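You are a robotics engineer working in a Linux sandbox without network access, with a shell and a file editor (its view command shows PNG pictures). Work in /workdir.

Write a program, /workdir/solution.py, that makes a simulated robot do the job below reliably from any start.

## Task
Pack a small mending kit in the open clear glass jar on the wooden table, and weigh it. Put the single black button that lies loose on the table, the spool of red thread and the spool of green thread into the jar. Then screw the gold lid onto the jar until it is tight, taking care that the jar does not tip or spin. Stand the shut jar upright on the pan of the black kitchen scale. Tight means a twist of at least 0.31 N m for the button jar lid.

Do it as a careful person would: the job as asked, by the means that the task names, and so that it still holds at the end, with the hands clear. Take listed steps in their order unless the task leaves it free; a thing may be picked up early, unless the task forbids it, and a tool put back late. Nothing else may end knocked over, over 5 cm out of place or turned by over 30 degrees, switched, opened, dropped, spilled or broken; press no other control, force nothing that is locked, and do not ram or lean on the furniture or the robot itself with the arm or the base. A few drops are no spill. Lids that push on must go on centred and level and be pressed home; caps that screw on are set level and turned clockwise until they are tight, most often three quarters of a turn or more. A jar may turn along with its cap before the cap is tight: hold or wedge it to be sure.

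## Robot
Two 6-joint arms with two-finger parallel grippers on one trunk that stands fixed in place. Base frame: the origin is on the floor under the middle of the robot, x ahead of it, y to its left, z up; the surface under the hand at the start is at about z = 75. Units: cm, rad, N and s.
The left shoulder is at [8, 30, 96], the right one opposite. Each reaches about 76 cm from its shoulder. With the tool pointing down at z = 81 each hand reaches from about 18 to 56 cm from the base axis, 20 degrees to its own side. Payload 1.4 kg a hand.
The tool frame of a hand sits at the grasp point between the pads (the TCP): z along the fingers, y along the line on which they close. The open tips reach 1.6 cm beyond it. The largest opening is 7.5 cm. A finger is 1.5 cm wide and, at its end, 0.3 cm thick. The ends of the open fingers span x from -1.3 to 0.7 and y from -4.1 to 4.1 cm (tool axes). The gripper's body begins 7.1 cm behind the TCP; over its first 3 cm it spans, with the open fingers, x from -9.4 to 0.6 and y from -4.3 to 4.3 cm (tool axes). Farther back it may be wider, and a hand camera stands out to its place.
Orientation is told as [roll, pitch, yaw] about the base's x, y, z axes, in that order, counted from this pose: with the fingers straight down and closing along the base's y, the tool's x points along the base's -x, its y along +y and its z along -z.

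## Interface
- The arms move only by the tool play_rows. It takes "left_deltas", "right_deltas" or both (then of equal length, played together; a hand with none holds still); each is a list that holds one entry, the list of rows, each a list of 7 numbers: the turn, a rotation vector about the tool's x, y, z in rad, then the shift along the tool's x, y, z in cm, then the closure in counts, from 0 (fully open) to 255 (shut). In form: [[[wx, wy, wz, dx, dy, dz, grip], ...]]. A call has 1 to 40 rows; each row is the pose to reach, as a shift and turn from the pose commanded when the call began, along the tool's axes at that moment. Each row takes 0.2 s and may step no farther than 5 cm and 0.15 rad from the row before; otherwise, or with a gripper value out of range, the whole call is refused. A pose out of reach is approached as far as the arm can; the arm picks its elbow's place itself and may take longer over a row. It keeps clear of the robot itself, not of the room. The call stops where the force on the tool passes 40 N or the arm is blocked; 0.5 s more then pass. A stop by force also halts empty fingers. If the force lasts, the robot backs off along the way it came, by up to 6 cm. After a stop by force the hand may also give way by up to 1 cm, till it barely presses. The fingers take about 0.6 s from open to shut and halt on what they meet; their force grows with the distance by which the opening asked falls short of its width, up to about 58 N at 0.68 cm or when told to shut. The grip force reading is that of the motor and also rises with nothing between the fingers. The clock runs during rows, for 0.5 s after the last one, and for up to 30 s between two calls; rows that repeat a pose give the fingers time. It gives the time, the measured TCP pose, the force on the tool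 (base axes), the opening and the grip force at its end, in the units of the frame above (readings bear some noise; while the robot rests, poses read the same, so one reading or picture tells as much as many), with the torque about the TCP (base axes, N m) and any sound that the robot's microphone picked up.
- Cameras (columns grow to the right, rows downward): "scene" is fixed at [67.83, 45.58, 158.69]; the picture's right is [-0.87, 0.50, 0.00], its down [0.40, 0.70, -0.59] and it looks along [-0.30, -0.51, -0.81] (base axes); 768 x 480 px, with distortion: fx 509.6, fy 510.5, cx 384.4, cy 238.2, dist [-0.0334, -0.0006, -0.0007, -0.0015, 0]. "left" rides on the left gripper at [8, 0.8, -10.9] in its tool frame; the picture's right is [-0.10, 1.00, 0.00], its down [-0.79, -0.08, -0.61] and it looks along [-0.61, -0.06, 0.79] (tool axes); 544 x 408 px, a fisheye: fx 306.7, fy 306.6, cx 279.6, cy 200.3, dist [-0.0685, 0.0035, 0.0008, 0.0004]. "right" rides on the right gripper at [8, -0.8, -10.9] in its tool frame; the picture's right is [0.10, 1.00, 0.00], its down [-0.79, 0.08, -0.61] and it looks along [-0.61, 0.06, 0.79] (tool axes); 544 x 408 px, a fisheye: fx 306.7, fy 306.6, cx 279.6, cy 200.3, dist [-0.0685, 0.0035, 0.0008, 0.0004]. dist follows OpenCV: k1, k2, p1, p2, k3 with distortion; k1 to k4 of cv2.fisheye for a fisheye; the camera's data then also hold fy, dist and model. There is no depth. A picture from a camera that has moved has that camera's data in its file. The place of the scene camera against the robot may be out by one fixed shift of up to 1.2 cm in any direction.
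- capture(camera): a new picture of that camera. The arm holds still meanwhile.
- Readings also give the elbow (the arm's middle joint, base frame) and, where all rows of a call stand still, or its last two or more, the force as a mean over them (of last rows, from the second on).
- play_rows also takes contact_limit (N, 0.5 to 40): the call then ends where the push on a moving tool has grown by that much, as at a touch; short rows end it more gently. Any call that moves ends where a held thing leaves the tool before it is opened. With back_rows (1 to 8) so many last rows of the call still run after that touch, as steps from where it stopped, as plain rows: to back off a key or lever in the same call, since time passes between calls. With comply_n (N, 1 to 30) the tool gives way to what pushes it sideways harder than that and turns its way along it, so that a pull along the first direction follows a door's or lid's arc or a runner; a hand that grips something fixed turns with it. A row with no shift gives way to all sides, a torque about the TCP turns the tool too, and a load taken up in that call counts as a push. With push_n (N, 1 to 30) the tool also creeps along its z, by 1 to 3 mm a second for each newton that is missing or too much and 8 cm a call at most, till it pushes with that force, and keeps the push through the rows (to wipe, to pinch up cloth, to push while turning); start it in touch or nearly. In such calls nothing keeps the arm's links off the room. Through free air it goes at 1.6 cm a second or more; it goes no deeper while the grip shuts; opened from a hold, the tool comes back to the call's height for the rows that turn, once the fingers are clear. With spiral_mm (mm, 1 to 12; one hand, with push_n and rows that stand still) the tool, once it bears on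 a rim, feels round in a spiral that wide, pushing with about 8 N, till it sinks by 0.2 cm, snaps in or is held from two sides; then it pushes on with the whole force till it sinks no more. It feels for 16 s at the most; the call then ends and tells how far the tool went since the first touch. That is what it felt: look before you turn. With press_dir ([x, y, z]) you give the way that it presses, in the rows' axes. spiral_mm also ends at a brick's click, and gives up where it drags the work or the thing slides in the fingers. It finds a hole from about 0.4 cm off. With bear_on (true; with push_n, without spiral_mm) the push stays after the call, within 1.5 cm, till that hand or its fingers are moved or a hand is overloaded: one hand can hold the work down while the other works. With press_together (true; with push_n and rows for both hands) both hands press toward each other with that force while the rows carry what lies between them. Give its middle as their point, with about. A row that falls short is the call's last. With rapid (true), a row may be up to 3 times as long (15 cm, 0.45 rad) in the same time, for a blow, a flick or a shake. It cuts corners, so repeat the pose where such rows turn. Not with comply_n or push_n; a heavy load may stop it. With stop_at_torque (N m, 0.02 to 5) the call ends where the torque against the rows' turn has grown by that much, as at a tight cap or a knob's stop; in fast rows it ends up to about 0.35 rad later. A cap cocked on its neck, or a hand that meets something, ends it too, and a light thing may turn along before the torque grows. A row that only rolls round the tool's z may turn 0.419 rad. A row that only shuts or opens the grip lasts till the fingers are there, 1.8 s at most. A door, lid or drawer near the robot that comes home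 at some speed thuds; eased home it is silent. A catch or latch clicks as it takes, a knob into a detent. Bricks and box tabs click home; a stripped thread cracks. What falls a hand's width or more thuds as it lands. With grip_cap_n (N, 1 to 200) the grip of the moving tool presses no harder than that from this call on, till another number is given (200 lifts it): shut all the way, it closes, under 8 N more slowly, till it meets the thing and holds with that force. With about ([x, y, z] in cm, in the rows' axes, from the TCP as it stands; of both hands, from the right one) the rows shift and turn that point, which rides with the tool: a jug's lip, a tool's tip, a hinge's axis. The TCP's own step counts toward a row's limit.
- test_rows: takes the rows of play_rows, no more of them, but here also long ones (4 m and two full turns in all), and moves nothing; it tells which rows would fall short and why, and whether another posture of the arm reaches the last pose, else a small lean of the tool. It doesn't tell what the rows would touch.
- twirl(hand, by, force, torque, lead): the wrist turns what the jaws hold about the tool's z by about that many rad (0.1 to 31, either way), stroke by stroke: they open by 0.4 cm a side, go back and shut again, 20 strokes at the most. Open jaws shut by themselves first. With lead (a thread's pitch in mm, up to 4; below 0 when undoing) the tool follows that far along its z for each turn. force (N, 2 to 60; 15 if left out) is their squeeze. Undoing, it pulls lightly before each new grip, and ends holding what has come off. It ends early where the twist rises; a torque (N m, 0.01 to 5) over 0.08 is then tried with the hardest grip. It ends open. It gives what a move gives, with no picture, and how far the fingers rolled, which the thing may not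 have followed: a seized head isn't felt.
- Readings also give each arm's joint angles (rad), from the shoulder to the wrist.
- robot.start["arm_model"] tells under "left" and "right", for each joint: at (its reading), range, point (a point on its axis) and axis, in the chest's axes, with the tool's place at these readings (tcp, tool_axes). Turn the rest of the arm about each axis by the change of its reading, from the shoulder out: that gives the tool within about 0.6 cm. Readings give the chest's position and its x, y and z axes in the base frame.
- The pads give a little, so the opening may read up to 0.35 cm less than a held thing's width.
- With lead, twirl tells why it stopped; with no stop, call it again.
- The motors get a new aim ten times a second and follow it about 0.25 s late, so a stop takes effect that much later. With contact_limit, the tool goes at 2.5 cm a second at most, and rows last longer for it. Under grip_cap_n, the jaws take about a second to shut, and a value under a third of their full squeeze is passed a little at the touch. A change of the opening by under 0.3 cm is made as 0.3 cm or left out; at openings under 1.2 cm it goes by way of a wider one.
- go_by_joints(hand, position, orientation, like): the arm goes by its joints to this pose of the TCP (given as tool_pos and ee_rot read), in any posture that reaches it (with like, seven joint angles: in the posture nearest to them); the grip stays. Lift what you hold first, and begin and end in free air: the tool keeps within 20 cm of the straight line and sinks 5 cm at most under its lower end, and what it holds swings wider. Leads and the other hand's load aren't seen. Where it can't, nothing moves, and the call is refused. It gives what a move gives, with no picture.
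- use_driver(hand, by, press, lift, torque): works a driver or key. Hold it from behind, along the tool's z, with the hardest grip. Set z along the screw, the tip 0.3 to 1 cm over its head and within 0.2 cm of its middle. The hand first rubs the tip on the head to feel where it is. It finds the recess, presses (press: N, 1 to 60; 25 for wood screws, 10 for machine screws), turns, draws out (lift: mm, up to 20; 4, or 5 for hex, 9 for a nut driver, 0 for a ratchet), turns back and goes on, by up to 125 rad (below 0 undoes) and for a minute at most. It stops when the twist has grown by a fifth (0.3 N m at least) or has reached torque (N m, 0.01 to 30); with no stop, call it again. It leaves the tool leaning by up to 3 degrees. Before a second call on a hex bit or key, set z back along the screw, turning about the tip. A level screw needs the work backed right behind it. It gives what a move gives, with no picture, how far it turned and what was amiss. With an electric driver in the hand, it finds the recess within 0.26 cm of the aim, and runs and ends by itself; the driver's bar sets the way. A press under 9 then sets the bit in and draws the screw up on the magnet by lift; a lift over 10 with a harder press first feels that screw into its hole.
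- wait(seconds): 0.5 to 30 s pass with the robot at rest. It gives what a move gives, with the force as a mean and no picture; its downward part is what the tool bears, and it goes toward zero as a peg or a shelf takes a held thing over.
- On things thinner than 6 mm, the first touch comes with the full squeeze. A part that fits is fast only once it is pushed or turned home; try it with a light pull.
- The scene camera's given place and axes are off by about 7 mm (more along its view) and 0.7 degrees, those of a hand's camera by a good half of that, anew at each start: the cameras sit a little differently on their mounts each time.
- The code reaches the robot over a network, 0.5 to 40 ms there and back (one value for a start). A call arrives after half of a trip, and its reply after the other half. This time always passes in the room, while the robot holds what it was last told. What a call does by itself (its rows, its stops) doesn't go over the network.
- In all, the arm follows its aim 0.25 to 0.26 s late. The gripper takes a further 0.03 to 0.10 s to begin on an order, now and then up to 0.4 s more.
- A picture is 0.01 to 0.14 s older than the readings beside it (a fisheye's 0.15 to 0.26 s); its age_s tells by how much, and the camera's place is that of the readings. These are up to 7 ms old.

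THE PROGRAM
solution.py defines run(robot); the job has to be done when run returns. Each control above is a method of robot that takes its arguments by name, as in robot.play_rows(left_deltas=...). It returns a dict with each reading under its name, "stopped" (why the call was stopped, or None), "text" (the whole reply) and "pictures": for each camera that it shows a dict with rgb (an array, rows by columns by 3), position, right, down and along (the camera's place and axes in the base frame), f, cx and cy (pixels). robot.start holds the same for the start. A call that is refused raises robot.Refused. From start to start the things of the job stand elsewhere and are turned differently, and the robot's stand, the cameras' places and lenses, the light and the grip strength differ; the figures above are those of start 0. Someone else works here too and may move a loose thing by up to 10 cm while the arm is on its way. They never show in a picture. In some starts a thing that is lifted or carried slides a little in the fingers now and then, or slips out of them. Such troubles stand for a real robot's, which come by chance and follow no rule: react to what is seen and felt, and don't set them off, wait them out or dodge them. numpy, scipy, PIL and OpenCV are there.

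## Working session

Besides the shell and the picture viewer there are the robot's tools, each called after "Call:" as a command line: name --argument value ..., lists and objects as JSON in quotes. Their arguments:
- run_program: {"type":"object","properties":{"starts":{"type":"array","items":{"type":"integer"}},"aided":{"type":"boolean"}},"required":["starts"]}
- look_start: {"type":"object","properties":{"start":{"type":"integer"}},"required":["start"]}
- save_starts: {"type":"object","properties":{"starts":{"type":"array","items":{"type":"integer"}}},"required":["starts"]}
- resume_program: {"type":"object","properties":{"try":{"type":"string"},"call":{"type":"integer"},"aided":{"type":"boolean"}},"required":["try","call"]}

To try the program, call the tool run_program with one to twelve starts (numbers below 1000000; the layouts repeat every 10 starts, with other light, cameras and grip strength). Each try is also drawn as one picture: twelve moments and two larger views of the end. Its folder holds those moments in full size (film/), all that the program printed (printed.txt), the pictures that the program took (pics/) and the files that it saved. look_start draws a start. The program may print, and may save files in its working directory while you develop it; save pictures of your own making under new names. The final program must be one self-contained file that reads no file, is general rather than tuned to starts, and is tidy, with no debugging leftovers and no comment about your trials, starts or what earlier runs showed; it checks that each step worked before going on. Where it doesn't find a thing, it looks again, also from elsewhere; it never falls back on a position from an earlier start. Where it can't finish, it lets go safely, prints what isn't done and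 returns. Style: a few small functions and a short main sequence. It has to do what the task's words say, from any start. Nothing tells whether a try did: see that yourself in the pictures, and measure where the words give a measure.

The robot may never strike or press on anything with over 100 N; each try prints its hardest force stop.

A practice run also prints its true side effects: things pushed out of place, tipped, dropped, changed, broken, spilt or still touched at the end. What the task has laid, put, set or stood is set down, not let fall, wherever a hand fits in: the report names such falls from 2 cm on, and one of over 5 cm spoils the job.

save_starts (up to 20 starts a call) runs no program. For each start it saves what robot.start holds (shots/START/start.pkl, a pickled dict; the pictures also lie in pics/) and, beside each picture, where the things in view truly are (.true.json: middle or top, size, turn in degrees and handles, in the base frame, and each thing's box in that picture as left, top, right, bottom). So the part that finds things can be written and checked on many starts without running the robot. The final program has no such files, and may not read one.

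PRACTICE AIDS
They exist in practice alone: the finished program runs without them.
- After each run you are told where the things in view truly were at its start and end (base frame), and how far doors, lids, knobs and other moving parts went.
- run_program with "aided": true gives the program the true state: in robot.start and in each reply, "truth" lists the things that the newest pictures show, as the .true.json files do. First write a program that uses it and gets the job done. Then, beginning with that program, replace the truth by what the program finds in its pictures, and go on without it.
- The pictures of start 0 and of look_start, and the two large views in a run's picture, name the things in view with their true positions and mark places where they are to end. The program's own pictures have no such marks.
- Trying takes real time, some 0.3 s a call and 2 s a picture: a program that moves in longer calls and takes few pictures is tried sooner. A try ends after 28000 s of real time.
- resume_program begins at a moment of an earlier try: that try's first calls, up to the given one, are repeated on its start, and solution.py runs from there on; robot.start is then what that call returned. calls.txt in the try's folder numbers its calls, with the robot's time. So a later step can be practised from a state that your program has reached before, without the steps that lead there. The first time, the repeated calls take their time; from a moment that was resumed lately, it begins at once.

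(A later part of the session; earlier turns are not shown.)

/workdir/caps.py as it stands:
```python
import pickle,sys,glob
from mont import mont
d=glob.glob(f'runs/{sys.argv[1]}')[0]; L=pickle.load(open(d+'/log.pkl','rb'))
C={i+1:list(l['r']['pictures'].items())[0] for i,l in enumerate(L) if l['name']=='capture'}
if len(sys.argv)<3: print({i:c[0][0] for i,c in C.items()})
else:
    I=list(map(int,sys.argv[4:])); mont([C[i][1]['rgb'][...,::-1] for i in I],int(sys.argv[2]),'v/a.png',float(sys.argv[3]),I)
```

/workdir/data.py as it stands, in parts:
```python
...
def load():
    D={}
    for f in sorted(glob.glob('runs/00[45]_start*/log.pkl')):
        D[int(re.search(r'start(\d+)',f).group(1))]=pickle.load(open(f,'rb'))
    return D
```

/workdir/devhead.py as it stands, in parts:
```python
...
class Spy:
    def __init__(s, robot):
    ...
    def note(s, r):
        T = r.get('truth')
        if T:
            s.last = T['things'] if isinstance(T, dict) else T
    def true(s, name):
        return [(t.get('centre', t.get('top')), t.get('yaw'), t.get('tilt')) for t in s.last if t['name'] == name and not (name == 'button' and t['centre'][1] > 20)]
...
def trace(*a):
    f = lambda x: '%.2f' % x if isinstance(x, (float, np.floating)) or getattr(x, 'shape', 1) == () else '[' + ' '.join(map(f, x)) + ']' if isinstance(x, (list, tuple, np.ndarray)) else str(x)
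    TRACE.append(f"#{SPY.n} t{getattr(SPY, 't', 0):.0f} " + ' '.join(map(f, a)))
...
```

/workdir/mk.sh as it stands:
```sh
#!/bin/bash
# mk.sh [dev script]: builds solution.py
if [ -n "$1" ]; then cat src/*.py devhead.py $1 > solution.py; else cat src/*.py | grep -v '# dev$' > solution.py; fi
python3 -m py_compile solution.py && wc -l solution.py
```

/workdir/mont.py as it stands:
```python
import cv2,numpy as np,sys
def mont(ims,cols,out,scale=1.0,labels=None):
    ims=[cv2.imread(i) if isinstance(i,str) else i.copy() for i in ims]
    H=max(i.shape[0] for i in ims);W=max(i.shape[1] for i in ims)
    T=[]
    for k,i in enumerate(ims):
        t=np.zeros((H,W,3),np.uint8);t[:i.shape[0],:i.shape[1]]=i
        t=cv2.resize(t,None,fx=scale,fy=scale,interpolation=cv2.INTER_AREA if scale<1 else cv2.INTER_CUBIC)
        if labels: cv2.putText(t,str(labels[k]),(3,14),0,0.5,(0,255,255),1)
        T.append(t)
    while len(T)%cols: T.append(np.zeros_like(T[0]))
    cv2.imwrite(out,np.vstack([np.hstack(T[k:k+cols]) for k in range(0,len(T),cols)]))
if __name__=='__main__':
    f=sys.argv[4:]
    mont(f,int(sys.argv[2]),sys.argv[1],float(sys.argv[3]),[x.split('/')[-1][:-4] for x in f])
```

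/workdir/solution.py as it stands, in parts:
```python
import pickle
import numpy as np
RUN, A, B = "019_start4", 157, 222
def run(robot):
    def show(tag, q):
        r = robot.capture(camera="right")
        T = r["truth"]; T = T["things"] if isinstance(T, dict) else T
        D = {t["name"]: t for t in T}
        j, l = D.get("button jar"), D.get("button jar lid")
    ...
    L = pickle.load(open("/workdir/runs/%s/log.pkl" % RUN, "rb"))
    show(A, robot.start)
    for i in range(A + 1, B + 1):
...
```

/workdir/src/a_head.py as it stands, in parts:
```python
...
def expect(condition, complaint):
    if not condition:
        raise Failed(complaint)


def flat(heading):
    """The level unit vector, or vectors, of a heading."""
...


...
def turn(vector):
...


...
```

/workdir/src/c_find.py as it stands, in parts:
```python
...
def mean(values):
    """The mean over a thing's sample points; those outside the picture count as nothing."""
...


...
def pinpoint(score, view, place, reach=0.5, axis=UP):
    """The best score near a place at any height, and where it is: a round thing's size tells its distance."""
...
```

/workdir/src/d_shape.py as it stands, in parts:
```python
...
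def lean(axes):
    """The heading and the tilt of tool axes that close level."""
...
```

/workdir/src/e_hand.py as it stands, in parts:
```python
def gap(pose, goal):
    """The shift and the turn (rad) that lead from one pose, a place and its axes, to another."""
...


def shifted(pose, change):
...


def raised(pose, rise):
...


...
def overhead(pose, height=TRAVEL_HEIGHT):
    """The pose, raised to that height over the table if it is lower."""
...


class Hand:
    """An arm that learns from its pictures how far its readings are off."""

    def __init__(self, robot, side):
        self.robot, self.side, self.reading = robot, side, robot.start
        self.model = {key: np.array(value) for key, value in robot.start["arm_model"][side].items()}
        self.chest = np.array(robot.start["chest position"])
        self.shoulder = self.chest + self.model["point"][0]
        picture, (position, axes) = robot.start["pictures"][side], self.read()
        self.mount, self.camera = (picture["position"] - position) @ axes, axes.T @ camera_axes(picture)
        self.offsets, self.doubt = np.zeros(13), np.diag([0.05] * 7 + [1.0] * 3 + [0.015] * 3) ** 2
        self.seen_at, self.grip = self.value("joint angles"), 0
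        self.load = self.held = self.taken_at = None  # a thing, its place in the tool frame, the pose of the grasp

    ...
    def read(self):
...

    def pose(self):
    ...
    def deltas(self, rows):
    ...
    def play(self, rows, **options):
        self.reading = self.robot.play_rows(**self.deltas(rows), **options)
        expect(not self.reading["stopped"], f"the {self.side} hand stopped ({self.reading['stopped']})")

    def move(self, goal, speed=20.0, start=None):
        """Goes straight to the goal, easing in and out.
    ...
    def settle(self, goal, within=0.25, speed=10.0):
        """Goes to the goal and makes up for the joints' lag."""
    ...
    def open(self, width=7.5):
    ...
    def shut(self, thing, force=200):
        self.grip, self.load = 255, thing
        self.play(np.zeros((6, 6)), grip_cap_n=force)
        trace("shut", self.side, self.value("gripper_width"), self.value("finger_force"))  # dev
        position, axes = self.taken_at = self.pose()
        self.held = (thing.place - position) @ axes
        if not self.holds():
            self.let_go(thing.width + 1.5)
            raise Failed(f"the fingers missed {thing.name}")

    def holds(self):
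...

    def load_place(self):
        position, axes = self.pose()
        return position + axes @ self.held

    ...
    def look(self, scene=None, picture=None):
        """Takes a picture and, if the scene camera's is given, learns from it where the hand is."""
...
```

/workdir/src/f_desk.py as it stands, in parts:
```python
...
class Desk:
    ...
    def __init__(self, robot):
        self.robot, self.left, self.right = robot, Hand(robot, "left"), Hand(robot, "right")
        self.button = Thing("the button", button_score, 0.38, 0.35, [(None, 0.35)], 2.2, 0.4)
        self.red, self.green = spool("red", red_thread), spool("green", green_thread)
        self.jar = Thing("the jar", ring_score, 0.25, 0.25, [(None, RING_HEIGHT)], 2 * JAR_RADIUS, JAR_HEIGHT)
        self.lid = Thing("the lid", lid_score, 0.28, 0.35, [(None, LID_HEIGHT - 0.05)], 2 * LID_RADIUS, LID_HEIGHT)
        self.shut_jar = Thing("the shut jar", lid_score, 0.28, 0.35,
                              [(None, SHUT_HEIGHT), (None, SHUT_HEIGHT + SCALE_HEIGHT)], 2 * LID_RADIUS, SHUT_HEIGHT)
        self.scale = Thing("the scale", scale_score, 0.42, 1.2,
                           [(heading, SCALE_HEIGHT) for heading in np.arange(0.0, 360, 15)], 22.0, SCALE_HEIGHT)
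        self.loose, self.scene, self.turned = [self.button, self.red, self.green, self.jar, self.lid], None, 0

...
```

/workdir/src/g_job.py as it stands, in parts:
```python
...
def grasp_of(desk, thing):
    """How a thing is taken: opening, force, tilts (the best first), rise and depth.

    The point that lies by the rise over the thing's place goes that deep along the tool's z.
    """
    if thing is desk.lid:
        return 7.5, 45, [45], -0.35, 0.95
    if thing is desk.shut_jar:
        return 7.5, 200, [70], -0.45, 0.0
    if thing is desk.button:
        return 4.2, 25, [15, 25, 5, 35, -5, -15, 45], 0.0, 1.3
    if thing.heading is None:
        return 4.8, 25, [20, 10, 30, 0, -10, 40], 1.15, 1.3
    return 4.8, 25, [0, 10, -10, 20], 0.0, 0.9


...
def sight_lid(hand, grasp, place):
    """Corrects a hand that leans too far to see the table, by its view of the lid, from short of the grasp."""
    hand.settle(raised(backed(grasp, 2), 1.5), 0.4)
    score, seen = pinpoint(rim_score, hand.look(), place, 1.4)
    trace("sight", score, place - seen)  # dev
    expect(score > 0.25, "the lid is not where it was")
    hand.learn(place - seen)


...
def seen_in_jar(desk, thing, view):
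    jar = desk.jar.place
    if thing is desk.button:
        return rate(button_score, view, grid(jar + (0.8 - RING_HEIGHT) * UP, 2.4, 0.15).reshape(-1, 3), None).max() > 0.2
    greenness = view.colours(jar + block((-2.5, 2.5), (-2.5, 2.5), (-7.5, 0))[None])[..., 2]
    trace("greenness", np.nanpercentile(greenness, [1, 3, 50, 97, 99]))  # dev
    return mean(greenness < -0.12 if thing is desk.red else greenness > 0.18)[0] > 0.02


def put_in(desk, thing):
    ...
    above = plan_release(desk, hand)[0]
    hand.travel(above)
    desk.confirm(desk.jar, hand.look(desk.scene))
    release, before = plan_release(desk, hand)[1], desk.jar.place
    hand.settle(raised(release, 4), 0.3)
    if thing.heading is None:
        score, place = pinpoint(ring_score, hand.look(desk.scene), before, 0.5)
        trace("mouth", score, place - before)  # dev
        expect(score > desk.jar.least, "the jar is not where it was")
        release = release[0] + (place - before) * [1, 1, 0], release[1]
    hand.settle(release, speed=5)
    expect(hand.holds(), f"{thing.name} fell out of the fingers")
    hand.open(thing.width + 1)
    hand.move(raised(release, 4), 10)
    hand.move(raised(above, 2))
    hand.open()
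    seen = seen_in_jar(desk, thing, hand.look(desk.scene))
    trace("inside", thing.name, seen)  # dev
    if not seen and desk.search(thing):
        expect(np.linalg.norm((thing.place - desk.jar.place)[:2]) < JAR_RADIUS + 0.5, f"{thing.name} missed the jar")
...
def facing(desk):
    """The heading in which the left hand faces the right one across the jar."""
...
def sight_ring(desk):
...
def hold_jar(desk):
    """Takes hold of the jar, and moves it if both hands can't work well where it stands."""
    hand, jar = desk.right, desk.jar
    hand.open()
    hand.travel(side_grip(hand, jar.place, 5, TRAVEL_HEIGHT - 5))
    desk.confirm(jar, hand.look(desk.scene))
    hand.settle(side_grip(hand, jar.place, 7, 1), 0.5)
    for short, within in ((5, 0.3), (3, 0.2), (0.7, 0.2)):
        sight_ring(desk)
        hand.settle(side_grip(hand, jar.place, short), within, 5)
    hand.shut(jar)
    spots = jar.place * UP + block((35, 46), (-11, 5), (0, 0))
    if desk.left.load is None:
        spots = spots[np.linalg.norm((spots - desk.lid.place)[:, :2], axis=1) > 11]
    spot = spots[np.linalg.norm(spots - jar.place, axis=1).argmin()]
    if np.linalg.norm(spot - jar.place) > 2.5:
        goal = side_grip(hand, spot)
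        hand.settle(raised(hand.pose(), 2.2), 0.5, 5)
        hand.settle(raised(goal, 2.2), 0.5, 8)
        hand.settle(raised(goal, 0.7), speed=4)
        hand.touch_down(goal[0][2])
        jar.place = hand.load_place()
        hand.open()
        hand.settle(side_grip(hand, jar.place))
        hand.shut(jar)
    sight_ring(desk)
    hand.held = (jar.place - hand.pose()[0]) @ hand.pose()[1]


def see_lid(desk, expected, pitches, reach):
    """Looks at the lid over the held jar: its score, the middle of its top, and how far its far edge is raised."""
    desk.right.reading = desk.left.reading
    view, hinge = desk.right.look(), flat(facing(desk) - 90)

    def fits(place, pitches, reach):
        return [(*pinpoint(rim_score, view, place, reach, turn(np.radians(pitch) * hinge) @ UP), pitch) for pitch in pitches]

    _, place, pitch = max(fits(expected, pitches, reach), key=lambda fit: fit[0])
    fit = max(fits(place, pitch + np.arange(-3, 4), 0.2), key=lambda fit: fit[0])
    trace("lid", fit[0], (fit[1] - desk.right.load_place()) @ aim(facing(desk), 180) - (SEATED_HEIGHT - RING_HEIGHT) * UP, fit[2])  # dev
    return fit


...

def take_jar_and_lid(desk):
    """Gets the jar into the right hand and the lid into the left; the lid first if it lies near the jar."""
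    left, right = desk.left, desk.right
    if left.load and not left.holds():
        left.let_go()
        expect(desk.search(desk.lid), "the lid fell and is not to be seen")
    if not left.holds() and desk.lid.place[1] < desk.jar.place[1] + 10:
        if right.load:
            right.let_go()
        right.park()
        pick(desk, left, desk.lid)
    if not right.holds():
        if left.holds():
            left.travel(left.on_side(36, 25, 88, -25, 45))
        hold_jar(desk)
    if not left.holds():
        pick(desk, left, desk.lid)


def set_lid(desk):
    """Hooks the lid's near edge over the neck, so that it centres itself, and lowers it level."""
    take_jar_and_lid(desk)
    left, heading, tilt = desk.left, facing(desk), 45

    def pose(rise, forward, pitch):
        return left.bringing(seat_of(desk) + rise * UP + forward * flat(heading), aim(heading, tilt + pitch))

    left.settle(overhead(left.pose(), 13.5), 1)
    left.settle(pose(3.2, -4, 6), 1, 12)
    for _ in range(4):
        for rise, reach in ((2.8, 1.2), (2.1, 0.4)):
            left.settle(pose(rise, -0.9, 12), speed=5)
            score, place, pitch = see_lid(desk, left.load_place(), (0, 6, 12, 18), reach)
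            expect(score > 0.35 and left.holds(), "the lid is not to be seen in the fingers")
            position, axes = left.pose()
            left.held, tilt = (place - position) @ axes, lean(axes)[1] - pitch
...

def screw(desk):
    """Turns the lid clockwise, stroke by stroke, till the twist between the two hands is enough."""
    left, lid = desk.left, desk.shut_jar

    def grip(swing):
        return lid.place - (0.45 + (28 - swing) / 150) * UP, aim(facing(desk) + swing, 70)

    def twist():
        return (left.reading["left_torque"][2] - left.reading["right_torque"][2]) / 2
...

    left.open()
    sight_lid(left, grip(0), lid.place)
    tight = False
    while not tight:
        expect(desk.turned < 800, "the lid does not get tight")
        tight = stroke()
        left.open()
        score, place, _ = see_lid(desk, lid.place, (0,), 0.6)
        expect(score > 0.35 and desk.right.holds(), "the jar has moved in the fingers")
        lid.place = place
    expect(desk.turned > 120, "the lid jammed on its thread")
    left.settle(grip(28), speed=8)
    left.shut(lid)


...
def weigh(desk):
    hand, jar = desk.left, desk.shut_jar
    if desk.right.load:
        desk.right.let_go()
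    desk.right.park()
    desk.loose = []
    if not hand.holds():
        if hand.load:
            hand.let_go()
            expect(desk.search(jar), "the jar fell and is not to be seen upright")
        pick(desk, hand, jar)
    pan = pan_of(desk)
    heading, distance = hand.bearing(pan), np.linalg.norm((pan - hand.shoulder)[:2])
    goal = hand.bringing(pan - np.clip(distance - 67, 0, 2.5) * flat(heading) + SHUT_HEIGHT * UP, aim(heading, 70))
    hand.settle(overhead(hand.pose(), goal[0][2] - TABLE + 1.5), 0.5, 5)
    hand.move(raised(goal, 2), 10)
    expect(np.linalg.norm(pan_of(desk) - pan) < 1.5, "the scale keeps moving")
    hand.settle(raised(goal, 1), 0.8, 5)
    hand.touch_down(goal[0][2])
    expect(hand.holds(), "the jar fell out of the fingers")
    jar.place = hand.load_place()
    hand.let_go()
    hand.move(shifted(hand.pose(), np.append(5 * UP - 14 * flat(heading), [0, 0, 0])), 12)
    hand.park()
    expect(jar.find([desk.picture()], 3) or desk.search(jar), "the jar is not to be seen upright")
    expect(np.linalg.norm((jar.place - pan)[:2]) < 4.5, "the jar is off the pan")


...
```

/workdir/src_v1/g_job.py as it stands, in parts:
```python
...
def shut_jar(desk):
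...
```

Call:
resume_program --try "019_start4" --call 157 --aided true

```text
start 4: the program ran to its end; ended at 287 s after 101 calls; force stops 0; side effects: button jar is still touched; button jar/cap is still touched; picture: runs/021_start4/film.png
truly, at the start (base frame, cm): button middle [37.1, -3.4, 75.2], turned -117.0 degrees; button jar middle [40.3, -10.2, 79.9], turned 172.0 degrees; thread spool middle [37.5, -20.5, 77.1], turned 94.0 degrees; thread spool middle [47.5, -20.5, 77.1], turned -18.0 degrees; kitchen scale pan top [69.8, 9.8, 76.8], turned -96.0 degrees; button middle [53.7, 29.0, 76.6], turned 116.0 degrees; button middle [53.7, 29.0, 75.9], turned 180.0 degrees; button middle [54.3, 30.1, 76.2], turned 5.0 degrees; button middle [54.3, 27.9, 76.2], turned -69.0 degrees; button dish middle [55.0, 29.0, 77.1], turned -180.0 degrees; button jar lid middle [41.0, 15.0, 75.7], turned -180.0 degrees; button middle [55.7, 30.1, 76.6], turned 79.0 degrees; button middle [55.7, 27.9, 76.6], turned 42.0 degrees; blank card middle [55.0, -33.0, 75.0], turned -102.0 degrees; button middle [56.3, 29.0, 76.2], turned -32.0 degrees; blank card middle [56.2, -18.5, 75.0], turned -71.0 degrees
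truly, at the end (base frame, cm): button middle [40.2, -10.1, 75.6], turned 180.0 degrees; button jar middle [40.4, -10.1, 79.9], turned 170.0 degrees; thread spool middle [39.6, -10.1, 77.9], turned 108.0 degrees; thread spool middle [41.2, -9.8, 82.2], turned -6.0 degrees; kitchen scale pan top [69.8, 9.8, 76.8], turned -96.0 degrees; button jar lid middle [40.5, -10.1, 84.7], turned 125.0 degrees; blank card middle [56.2, -18.5, 75.0], turned -71.0 degrees; blank card middle [57.4, -4.0, 75.0], turned -96.0 degrees; kitchen scale tare button middle [58.9, 5.4, 76.9], slid to -0.0 (shut 0.0, open 0.2); blank card middle [55.0, -33.0, 75.0], turned -102.0 degrees; ink pad middle [72.0, -19.0, 75.8], turned -90.0 degrees; rubber stamp middle [67.0, -33.0, 78.9], turned -118.0 degrees; kitchen scale middle [68.0, 10.0, 75.9], turned -96.0 degrees; glue stick middle [57.0, -45.0, 79.8], turned -180.0 degrees; button middle [54.3, 27.9, 76.2], turned -69.0 degrees; button middle [55.7, 27.9, 76.6], turned 42.0 degrees
truly, parts that move: kitchen scale tare button slides from 0 (shut) to 2 (open) mm: -0 at the start, -0 to -0 on the way, -0 at the end; label printer power button slides from 0 (shut) to 2 (open) mm: -0 at the start, -0 to -0 on the way, -0 at the end
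0.9, 6.7], 11)
200 [40.56, -9.55, 87.12] [0.9, 0.2, 2.2] [40.73, -11.29, 81.18] [2.1, -0.9, -0.2] jar ([40.3, -9.9, 80.0], 3) lid ([0.2, 0.7, 5.8], 11)
201 [40.59, -9.97, 87.01] [-4.2, 6.0, 3.2] [40.81, -11.4, 81.11] [2.4, -1.8, 0.2] jar ([40.4, -10.1, 80.0], 2) lid ([0.2, 0.6, 5.7], 9)
202 [40.63, -10.27, 87.01] [-3.0, 5.2, 4.8] [40.83, -11.46, 81.08] [1.3, -2.3, 0.6] jar ([40.4, -10.1, 79.9], 1) lid ([0.3, 0.3, 5.8], 6)
203 [40.75, -10.65, 86.94] [-3.0, 4.2, 2.4] [40.84, -11.49, 81.06] [2.0, -0.9, -0.3] jar ([40.4, -10.2, 79.9], 1) lid ([0.4, 0.1, 5.7], 1)
204 [41.01, -11.1, 87.03] [-3.4, 3.2, 2.4] [40.84, -11.49, 81.06] [2.5, -2.4, 0.3] jar ([40.4, -10.2, 79.9], 1) lid ([0.7, -0.4, 5.7], 1)
206 [40.51, -9.48, 87.88] [2.0, -3.2, -0.4] [40.77, -11.35, 81.09] [2.1, -1.2, 0.6] jar ([40.4, -10.0, 79.9], 1) lid ([-0.1, 0.7, 6.6], 9)
207 [39.54, -6.59, 88.89] [0.0, -0.1, -2.2] [40.78, -11.35, 81.09] [1.7, -0.2, -0.1] jar ([40.4, -10.0, 79.9], 1) lid ([-1.1, 3.6, 7.6], 3)
208 [40.76, -9.38, 89.84] [-2.0, 2.0, 0.8] [40.78, -11.35, 81.09] [2.2, -0.2, -0.4] jar ([40.4, -10.0, 79.9], 1) lid ([0.4, 1.0, 8.6], 9)
209 [40.56, -9.65, 89.22] [0.7, -0.8, 1.3] [40.78, -11.35, 81.09] [2.4, -0.2, -0.1] jar ([40.4, -10.0, 79.9], 1) lid ([0.2, 0.7, 8.0], 9)
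210 [40.5, -9.79, 88.92] [-1.7, 1.3, 0.9] [40.78, -11.35, 81.09] [1.5, -0.3, -0.3] jar ([40.4, -10.0, 79.9], 1) lid ([0.1, 0.6, 7.7], 9)
212 [40.02, -9.5, 87.9] [1.0, -0.6, 2.2] [40.78, -11.35, 81.09] [1.9, -1.2, -0.6] jar ([40.4, -10.0, 79.9], 1) lid ([-0.5, 0.7, 6.7], 10)
214 [40.21, -9.59, 86.9] [-0.2, -0.3, 2.3] [40.78, -11.35, 81.09] [2.3, -1.3, -0.7] jar ([40.4, -10.0, 79.9], 1) lid ([-0.4, 0.6, 5.7], 11)
215 [40.36, -10.22, 86.44] [-3.0, 3.9, -0.2] [40.78, -11.35, 81.09] [1.5, 0.1, -0.4] jar ([40.4, -10.0, 79.9], 1) lid ([0.0, 0.2, 5.2], 10)
216 [40.36, -10.4, 86.28] [-3.0, 4.8, 1.4] [40.79, -11.36, 81.09] [1.5, -0.9, -0.4] jar ([40.4, -10.0, 79.9], 1) lid ([0.0, 0.1, 5.0], 6)
217 [40.36, -10.6, 86.14] [-4.4, 5.1, 0.5] [40.82, -11.4, 81.09] [0.3, -1.1, 0.3] jar ([40.4, -10.0, 79.9], 1) lid ([0.0, 0.0, 4.8], 1)
218 [40.42, -10.66, 86.17] [-4.2, 5.5, 1.9] [40.82, -11.4, 81.09] [2.5, -1.1, -0.5] jar ([40.4, -10.1, 79.9], 1) lid ([0.1, 0.0, 4.8], 1)
220 [40.41, -10.66, 86.13] [-2.9, 3.0, 1.1] [40.83, -11.4, 81.09] [1.2, -1.6, 0.3] jar ([40.4, -10.1, 79.9], 1) lid ([0.1, 0.0, 4.8], 1)
222 [40.43, -10.6, 85.85] [-2.0, 2.9, 1.7] [40.83, -11.39, 81.09] [1.6, -0.9, -0.1] jar ([40.4, -10.1, 79.9], 1) lid ([0.1, 0.0, 4.8], 1)
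```

```bash
cd /workdir && sed -E 's/\[[-0-9., ]+\] \[[-0-9., ]+\] \[[-0-9., ]+\] \[[-0-9., ]+\]//' runs/021_start4/printed.txt | head -36; python3 caps.py 019_start4 2 1.4 158 164 219 221
```

```text
157  jar ([40.4, -10.0, 79.9], 0) lid ([-0.2, 0.8, 6.7], 10)
159  jar ([40.4, -10.0, 79.9], 0) lid ([-0.1, 0.7, 5.7], 10)
160  jar ([40.4, -10.0, 79.9], 0) lid ([-0.1, 0.0, 5.1], 8)
161  jar ([40.4, -10.0, 79.9], 0) lid ([0.0, 0.0, 5.0], 4)
162  jar ([40.4, -10.1, 79.9], 1) lid ([0.0, 0.0, 4.8], 1)
163  jar ([40.4, -10.1, 79.9], 1) lid ([0.1, -0.1, 4.8], 1)
165  jar ([40.0, -9.4, 80.1], 4) lid ([-0.1, 0.3, 5.5], 6)
166  jar ([40.0, -9.4, 80.1], 4) lid ([0.0, -0.1, 8.2], 10)
167  jar ([40.0, -9.4, 80.1], 4) lid ([0.3, 0.0, 8.1], 9)
168  jar ([40.0, -9.4, 80.1], 4) lid ([0.4, 0.1, 8.1], 9)
169  jar ([40.0, -9.4, 80.1], 4) lid ([0.3, 0.3, 7.4], 8)
171  jar ([40.0, -9.4, 80.1], 4) lid ([-0.5, 0.5, 6.2], 10)
172  jar ([40.0, -9.4, 80.1], 4) lid ([-0.3, 0.7, 6.2], 11)
173  jar ([40.0, -9.4, 80.1], 4) lid ([-0.2, 0.6, 6.8], 12)
175  jar ([40.0, -9.4, 80.1], 4) lid ([0.1, 0.4, 6.9], 13)
176  jar ([40.0, -9.4, 80.1], 4) lid ([0.5, -0.1, 6.5], 11)
177  jar ([40.0, -9.4, 80.1], 4) lid ([0.5, -0.4, 6.2], 8)
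178  jar ([40.0, -9.4, 80.1], 4) lid ([0.5, -0.3, 6.0], 2)
179  jar ([40.0, -9.4, 80.1], 4) lid ([0.5, -0.2, 5.7], 0)
181  jar ([40.0, -9.5, 80.1], 4) lid ([-0.2, 0.6, 7.6], 12)
182  jar ([40.0, -9.5, 80.1], 4) lid ([0.0, 0.8, 7.7], 12)
184  jar ([40.0, -9.5, 80.1], 4) lid ([0.0, 0.7, 7.7], 12)
185  jar ([40.0, -9.5, 80.1], 4) lid ([0.0, 0.8, 7.3], 11)
187  jar ([40.0, -9.5, 80.1], 4) lid ([0.2, 0.7, 5.9], 12)
188  jar ([40.3, -9.9, 80.1], 4) lid ([0.3, 0.6, 5.9], 10)
189  jar ([40.3, -9.9, 80.0], 3) lid ([0.3, 0.5, 5.8], 7)
190  jar ([40.3, -9.9, 80.0], 3) lid ([0.5, -0.1, 5.7], 2)
191  jar ([40.3, -9.9, 80.0], 3) lid ([0.6, -0.3, 5.8], 1)
193  jar ([40.3, -9.9, 80.0], 3) lid ([-0.3, 1.3, 6.9], 10)
194  jar ([40.3, -9.9, 80.0], 3) lid ([-0.2, 1.0, 7.3], 11)
196  jar ([40.3, -9.9, 80.0], 3) lid ([0.0, 0.9, 7.5], 11)
197  jar ([40.3, -9.9, 80.0], 3) lid ([0.1, 0.8, 7.5], 12)
198  jar ([40.3, -9.9, 80.0], 3) lid ([0.1, 0.9, 6.7], 11)
200  jar ([40.3, -9.9, 80.0], 3) lid ([0.2, 0.7, 5.8], 11)
201  jar ([40.4, -10.1, 80.0], 2) lid ([0.2, 0.6, 5.7], 9)
202  jar ([40.4, -10.1, 79.9], 1) lid ([0.3, 0.3, 5.8], 6)
```

View /workdir/v/a.png

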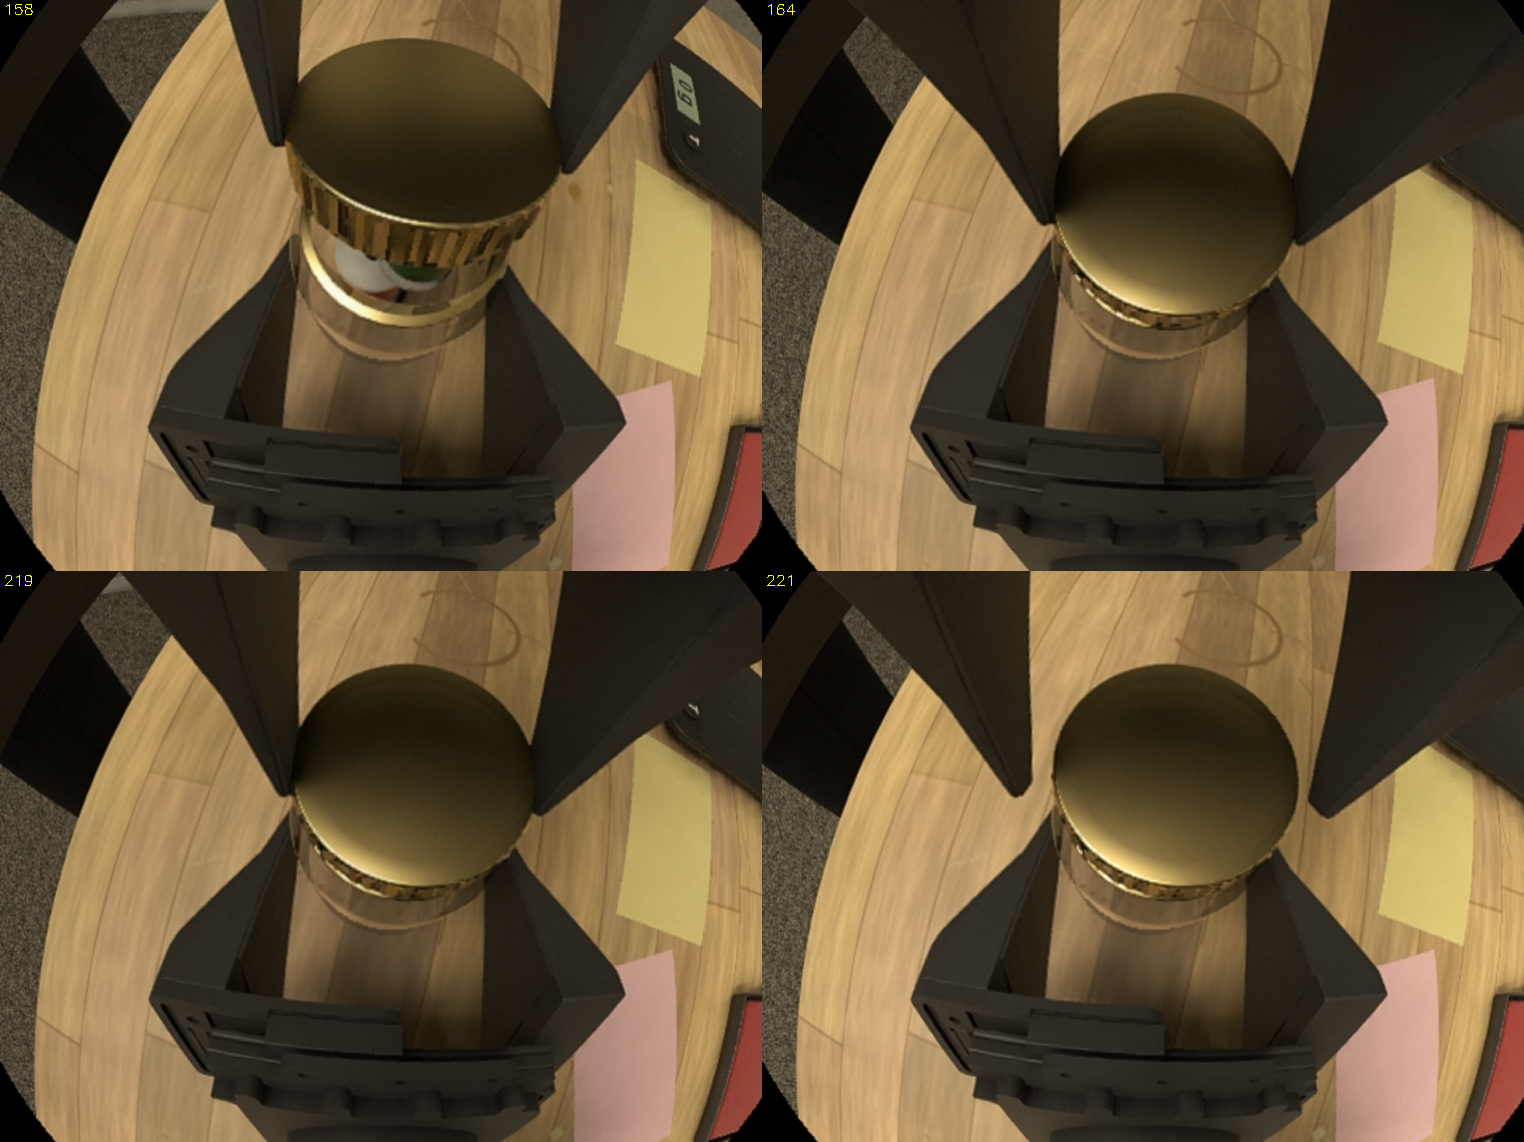

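```bash
cd /workdir && grep -c "left the tool" runs/01[5-9]*/trace.txt | grep -v ':0'; cat off.py | head -30; cat > t20.py <<'E'
import sys, os, pickle
src=open('/workdir/sol_v2.py').read()
ns={}; exec(src,ns); np=ns['np']
run=sys.argv[1]; L=pickle.load(open(f'/workdir/runs/{run}/log.pkl','rb'))
class R:
    class Refused(Exception): pass
    start=pickle.load(open(f'/workdir/runs/{run}/start.pkl','rb'))
    def __getattr__(s,n): raise SystemExit
ns['REPLAY']=(run,min(len(L),int(sys.argv[2])))
old=ns['lid_is_seated']; out=sys.stdout
def new(desk):
    r=old(desk); pic=L[ns['SPY'].n-1]['r']['pictures']['right']; view=desk.right.look(None,pic); seat=ns['seat_of'](desk)
    s,p=ns['pinpoint'](ns['rim_score'],view,seat,0.9)
    print(run,ns['SPY'].n,ns['TRACE'][-1].split(' lid ')[-1],'| level fit %.2f'%s,((p-seat)@ns['aim'](ns['facing'](desk),180)).round(2),file=out,flush=True)
    return r
ns['lid_is_seated']=new
os.makedirs('/tmp/o'+run,exist_ok=True); os.chdir('/tmp/o'+run); ns['run'](R())
E
cat src/*.py devhead.py > sol_v2.py; nproc; for s in 0 2 3 4 5 8; do python3 t20.py 019_start$s 285 > /tmp/t20_$s.txt 2>&1 & done; wait; cat /tmp/t20_?.txt
```

```text
runs/019_start0/trace.txt:4
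runs/019_start8/trace.txt:2
# offline replay: python3 off.py RUN script.py ; hook(tag, **vars) may be defined in the script
import sys,os,pickle
run_=sys.argv[1]; src=''.join(open('/workdir/src/'+f).read() for f in sorted(os.listdir('/workdir/src')) if f.endswith('.py') and f[0]<=os.environ.get('UPTO','z'))+open('/workdir/devhead.py').read()+open(sys.argv[2]).read()
exec(compile(src,'all','exec'))
from mont import mont
n=len(pickle.load(open(f'/workdir/runs/{run_}/log.pkl','rb'))); REPLAY=(run_,n)
class Dead:
    start=None; Refused=ValueError
os.chdir('/tmp'); S=Spy(Dead()); sys.stdout=S.out; OV=[]
try: job(S)
except AttributeError as e: print('end',e)
if OV: mont(OV,3,'/workdir/v/a.png',0.8)
2
019_start0 225 0.62 [0.12 0.05 -0.05] -4.00 | level fit 0.54 [0.08 0.03 0.06]
019_start0 241 0.50 [0.39 0.18 0.95] 0.00 | level fit 0.50 [0.4  0.18 0.95]
019_start0 252 0.61 [0.05 0.03 -0.04] -3.00 | level fit 0.56 [0.05 0.01 0.08]
019_start0 254 0.58 [0.05 0.02 -0.03] -3.00 | level fit 0.55 [0.02 0.   0.06]
019_start2 196 0.60 [0.33 0.00 0.03] -7.00 | level fit 0.56 [0.05 0.01 0.04]
019_start2 215 0.64 [-0.72 -0.06 0.11] 3.00 | level fit 0.61 [-0.79  0.   -0.07]
019_start2 232 0.56 [-0.38 -0.08 0.36] -1.00 | level fit 0.60 [-1.59 -0.28 -0.49]
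019_start3 175 0.60 [0.16 -0.02 0.04] -1.00 | level fit 0.57 [ 0.16 -0.04  0.07]
019_start3 177 0.62 [0.16 -0.02 0.03] -1.00 | level fit 0.60 [ 0.16 -0.04  0.07]
019_start4 164 0.66 [0.28 -0.04 -0.20] -9.00 | level fit 0.63 [ 0.12 -0.01 -0.03]
019_start4 180 0.66 [0.22 0.42 0.92] 0.00 | level fit 0.66 [0.22 0.42 0.92]
019_start4 192 0.68 [0.41 0.49 0.94] 1.00 | level fit 0.67 [0.44 0.49 0.92]
019_start4 205 0.68 [0.55 0.46 0.85] 0.00 | level fit 0.68 [0.55 0.46 0.86]
019_start4 219 0.65 [0.13 0.02 -0.05] -1.00 | level fit 0.64 [ 0.12  0.02 -0.03]
019_start4 221 0.68 [0.35 -0.02 -0.09] -8.00 | level fit 0.63 [ 0.12  0.02 -0.03]
019_start4 251 0.68 [0.48 0.39 0.86] -1.00 | level fit 0.67 [0.48 0.4  0.89]
019_start4 264 0.64 [0.06 0.12 0.63] 0.00 | level fit 0.65 [0.07 0.12 0.63]
019_start4 279 0.70 [-0.50 0.09 0.37] -1.00 | level fit 0.69 [-0.48  0.06  0.44]
019_start5 157 0.60 [0.05 0.08 -0.26] -5.00 | level fit 0.58 [ 0.07  0.01 -0.04]
019_start5 168 0.59 [0.30 0.35 0.90] 1.00 | level fit 0.58 [0.31 0.36 0.87]
019_start5 179 0.61 [0.12 0.01 -0.12] -6.00 | level fit 0.59 [-0.16 -0.   -0.12]
019_start5 226 0.59 [-0.89 0.18 -0.15] -3.00 | level fit 0.64 [-0.7   0.05  0.1 ]
019_start5 283 0.29 [1.86 -0.79 3.78] 6.00 | level fit 0.30 [-1.57 -0.06 -0.18]
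019_start8 188 0.64 [0.12 0.01 -0.12] -4.00 | level fit 0.54 [ 0.13  0.01 -0.01]
019_start8 202 0.63 [0.65 0.10 1.53] -4.00 | level fit 0.53 [0.65 0.08 1.67]
019_start8 214 0.66 [0.88 0.23 1.67] -2.00 | level fit 0.36 [0.87 0.25 1.25]
019_start8 227 0.67 [-0.05 0.09 0.72] -4.00 | level fit 0.57 [-0.01  0.06  0.88]
019_start8 271 0.70 [-0.29 0.02 0.81] -5.00 | level fit 0.54 [-0.42  0.02  0.92]
```

```bash
cd /workdir
python3 - <<'E'
import re
def sub(f,a,b,n=1):
    s=open(f).read(); assert s.count(a)>=1,(f,a); open(f,'w').write(s.replace(a,b) if n==0 else s.replace(a,b,n))
g='src/g_job.py'; e='src/e_hand.py'; d='src/f_desk.py'
sub(e,'''    def __init__(self, robot, side):
        self.robot, self.side, self.reading = robot, side, robot.start''','''    def __init__(self, robot, side, reading):
        self.robot, self.side, self.reading = robot, side, reading''')
sub(e,'''self.reading = self.robot.play_rows(**self.deltas(rows), **options)''','''self.reading.update(self.robot.play_rows(**self.deltas(rows), **options))''')
sub(d,'''        self.robot, self.left, self.right = robot, Hand(robot, "left"), Hand(robot, "right")
''','''        self.robot, reading = robot, dict(robot.start)
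        self.left, self.right = Hand(robot, "left", reading), Hand(robot, "right", reading)
''')
sub(d,'''lid_score, 0.28, 0.35,
''','''lid_score, 0.42, 0.35,
''')
sub(g,'return 7.5, 45, [45], -0.35, 0.95','return 7.5, 45, [45], 0.05, 0.4')
sub(g,'expect(score > 0.25, "the lid is not where it was")','expect(score > 0.38, "the lid is not where it was")')
s=open(g).read()
a=s.index('def see_lid'); b=s.index('def take_jar_and_lid')
s=s[:a]+'''def see_lid(desk, expected, reach, pitches=(0,)):
    """Looks at the lid over the held jar: the middle of its top, and by which of the pitches its far edge is raised."""
    view, hinge = desk.right.look(), flat(facing(desk) - 90)
    fits = [(*pinpoint(rim_score, view, expected, reach, turn(np.radians(pitch) * hinge) @ UP), pitch) for pitch in pitches]
    score, place, pitch = max(fits, key=lambda fit: fit[0])
    trace("lid", score, (place - seat_of(desk)) @ aim(facing(desk), 180), pitch, SPY.lid())  # dev
    expect(score > 0.35, "the lid is not to be seen over the jar")
    return place, pitch


def seat_of(desk):
    return desk.right.load_place() + (SEATED_HEIGHT - RING_HEIGHT) * UP


def lid_is_seated(desk):
    """Tells whether the lid has sunk over the neck; on the rim it lies 0.9 cm higher."""
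    desk.shut_jar.place = see_lid(desk, seat_of(desk), 1.0)[0]
    return desk.shut_jar.place[2] < seat_of(desk)[2] + 0.33


'''+s[b:]
a=s.index('    left.settle(overhead(left.pose(), 13.5), 1)'); b=s.index('def screw')
s=s[:a]+'''    left.settle(overhead(left.pose(), 13.5), 1, 6)
    left.settle(pose(3.4, -6, 6), 1, 12)
    sight_ring(desk)
    for rise, reach, pitches in ((2.8, 1.2, range(0, 21, 4)), (2.1, 0.4, range(6, 19))):
        left.settle(pose(rise, -0.9, 12), speed=5)
        place, pitch = see_lid(desk, left.load_place(), reach, pitches)
        left.note(place)
        tilt = lean(left.pose()[1])[1] - pitch
    way = [pose(*step) for step in ((0.65, -0.9, 12), (0.45, 0.1, 10), (0.3, 0.45, 7), (-0.1, 0.3, 1), (-0.4, 0.2, -1))]
    for start, goal in zip([left.pose()] + way, way):
        left.move(goal, 2, start)
    expect(lid_is_seated(desk), "the lid does not go onto the neck")
    left.open()
    desk.loose.remove(desk.lid)


'''+s[b:]
open(g,'w').write(s)
sub(g,'''    expect(score > desk.jar.least, "the jar is not where it was")
    desk.jar.place = place
''','''    expect(score > desk.jar.least, "the jar is not where it was")
    desk.jar.place = place
    desk.right.note(place)
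''')
sub(g,'''        hand.shut(jar)
    sight_ring(desk)
    hand.held = (jar.place - hand.pose()[0]) @ hand.pose()[1]
''','''        hand.shut(jar)
''')
sub(e,'''        position, axes = self.taken_at = self.pose()
        self.held = (thing.place - position) @ axes
''','''        self.taken_at = self.pose()
        self.note(thing.place)
''')
sub(e,'''    def load_place(self):''','''    def note(self, place):
        """Notes that the thing between the fingers is at this place."""
        position, axes = self.pose()
        self.held = (place - position) @ axes

    def load_place(self):''')
sub(g,'''        score, place, _ = see_lid(desk, lid.place, (0,), 0.6)
        expect(score > 0.35 and desk.right.holds(), "the jar has moved in the fingers")
        lid.place = place
''','''        expect(desk.right.holds() and lid_is_seated(desk), "the lid has come off the neck")
''')
sub(g,'''    hand.settle(overhead(hand.pose(), goal[0][2] - TABLE + 1.5), 0.5, 5)
    hand.move(raised(goal, 2), 10)
''','''    hand.settle(overhead(hand.pose(), goal[0][2] - TABLE + 1.3), 0.5, 4)
    for share in (1 / 4, 1 / 3, 1 / 2, 1):
        hand.move(raised(shifted(hand.pose(), share * gap(hand.pose(), goal)), 0), 7)
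''')
sub(g,'''        hand.move(raised(shifted(hand.pose(), share * gap(hand.pose(), goal)), 0), 7)
''','''        between = shifted(hand.pose(), share * gap(hand.pose(), goal))
        hand.move(raised(between, goal[0][2] + 1.5 - between[0][2]), 7)
        trace("carry", hand.pose()[0][2] - goal[0][2], SPY.lid())  # dev
''')
sub('devhead.py','''    def __getattr__''','''    def lid(s):
        j, l = s.true('button jar'), s.true('button jar lid')
        return f"TRUE {np.subtract(l[0][0], j[0][0]).round(1).tolist()} tilt {l[0][2]} jar {j[0][2]}" if j and l else ''
    def __getattr__''')
E
grep -n "greenness" runs/019*/trace.txt | cut -c6-; grep -h "inside" runs/019*/trace.txt | cut -d' ' -f3- | sort | uniq -c
```

```text
019_start0/trace.txt:75:#129 t181 greenness [-0.20 -0.08 0.01 0.08 0.09]
019_start0/trace.txt:99:#177 t247 greenness [-0.20 -0.08 0.01 0.56 0.57]
019_start2/trace.txt:80:#124 t169 greenness [-0.57 -0.53 0.00 0.10 0.12]
019_start2/trace.txt:99:#151 t200 greenness [-0.48 -0.43 0.01 0.54 0.59]
019_start3/trace.txt:79:#103 t152 greenness [-0.29 -0.25 -0.02 0.08 0.10]
019_start3/trace.txt:98:#131 t187 greenness [-0.17 -0.11 -0.01 0.23 0.30]
019_start4/trace.txt:55:#89 t129 greenness [-0.41 -0.29 -0.02 0.08 0.10]
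019_start4/trace.txt:73:#117 t162 greenness [-0.41 -0.29 -0.01 0.57 0.58]
019_start5/trace.txt:56:#87 t125 greenness [-0.41 -0.35 -0.02 0.08 0.12]
019_start5/trace.txt:74:#114 t156 greenness [-0.37 -0.25 -0.00 0.54 0.56]
019_start8/trace.txt:79:#111 t159 greenness [-0.51 -0.49 -0.01 0.08 0.09]
019_start8/trace.txt:95:#141 t196 greenness [-0.52 -0.45 0.00 0.57 0.59]
      1 inside the button 0.00
      5 inside the button 1.00
      6 inside the spool of green thread 1.00
      1 inside the spool of red thread 0.00
      5 inside the spool of red thread 1.00
```

```bash
cd /workdir && python3 - <<'E'
def sub(f,a,b,n=1):
    s=open(f).read(); assert s.count(a)>=1,(f,a); open(f,'w').write(s.replace(a,b,n))
sub('src/g_job.py','return mean(greenness < -0.12 if thing is desk.red else greenness > 0.18)[0] > 0.02','return mean(greenness < -0.11 if thing is desk.red else greenness > 0.18)[0] > 0.007')
E
./mk.sh x0.py
```

```text
1094 solution.py
```

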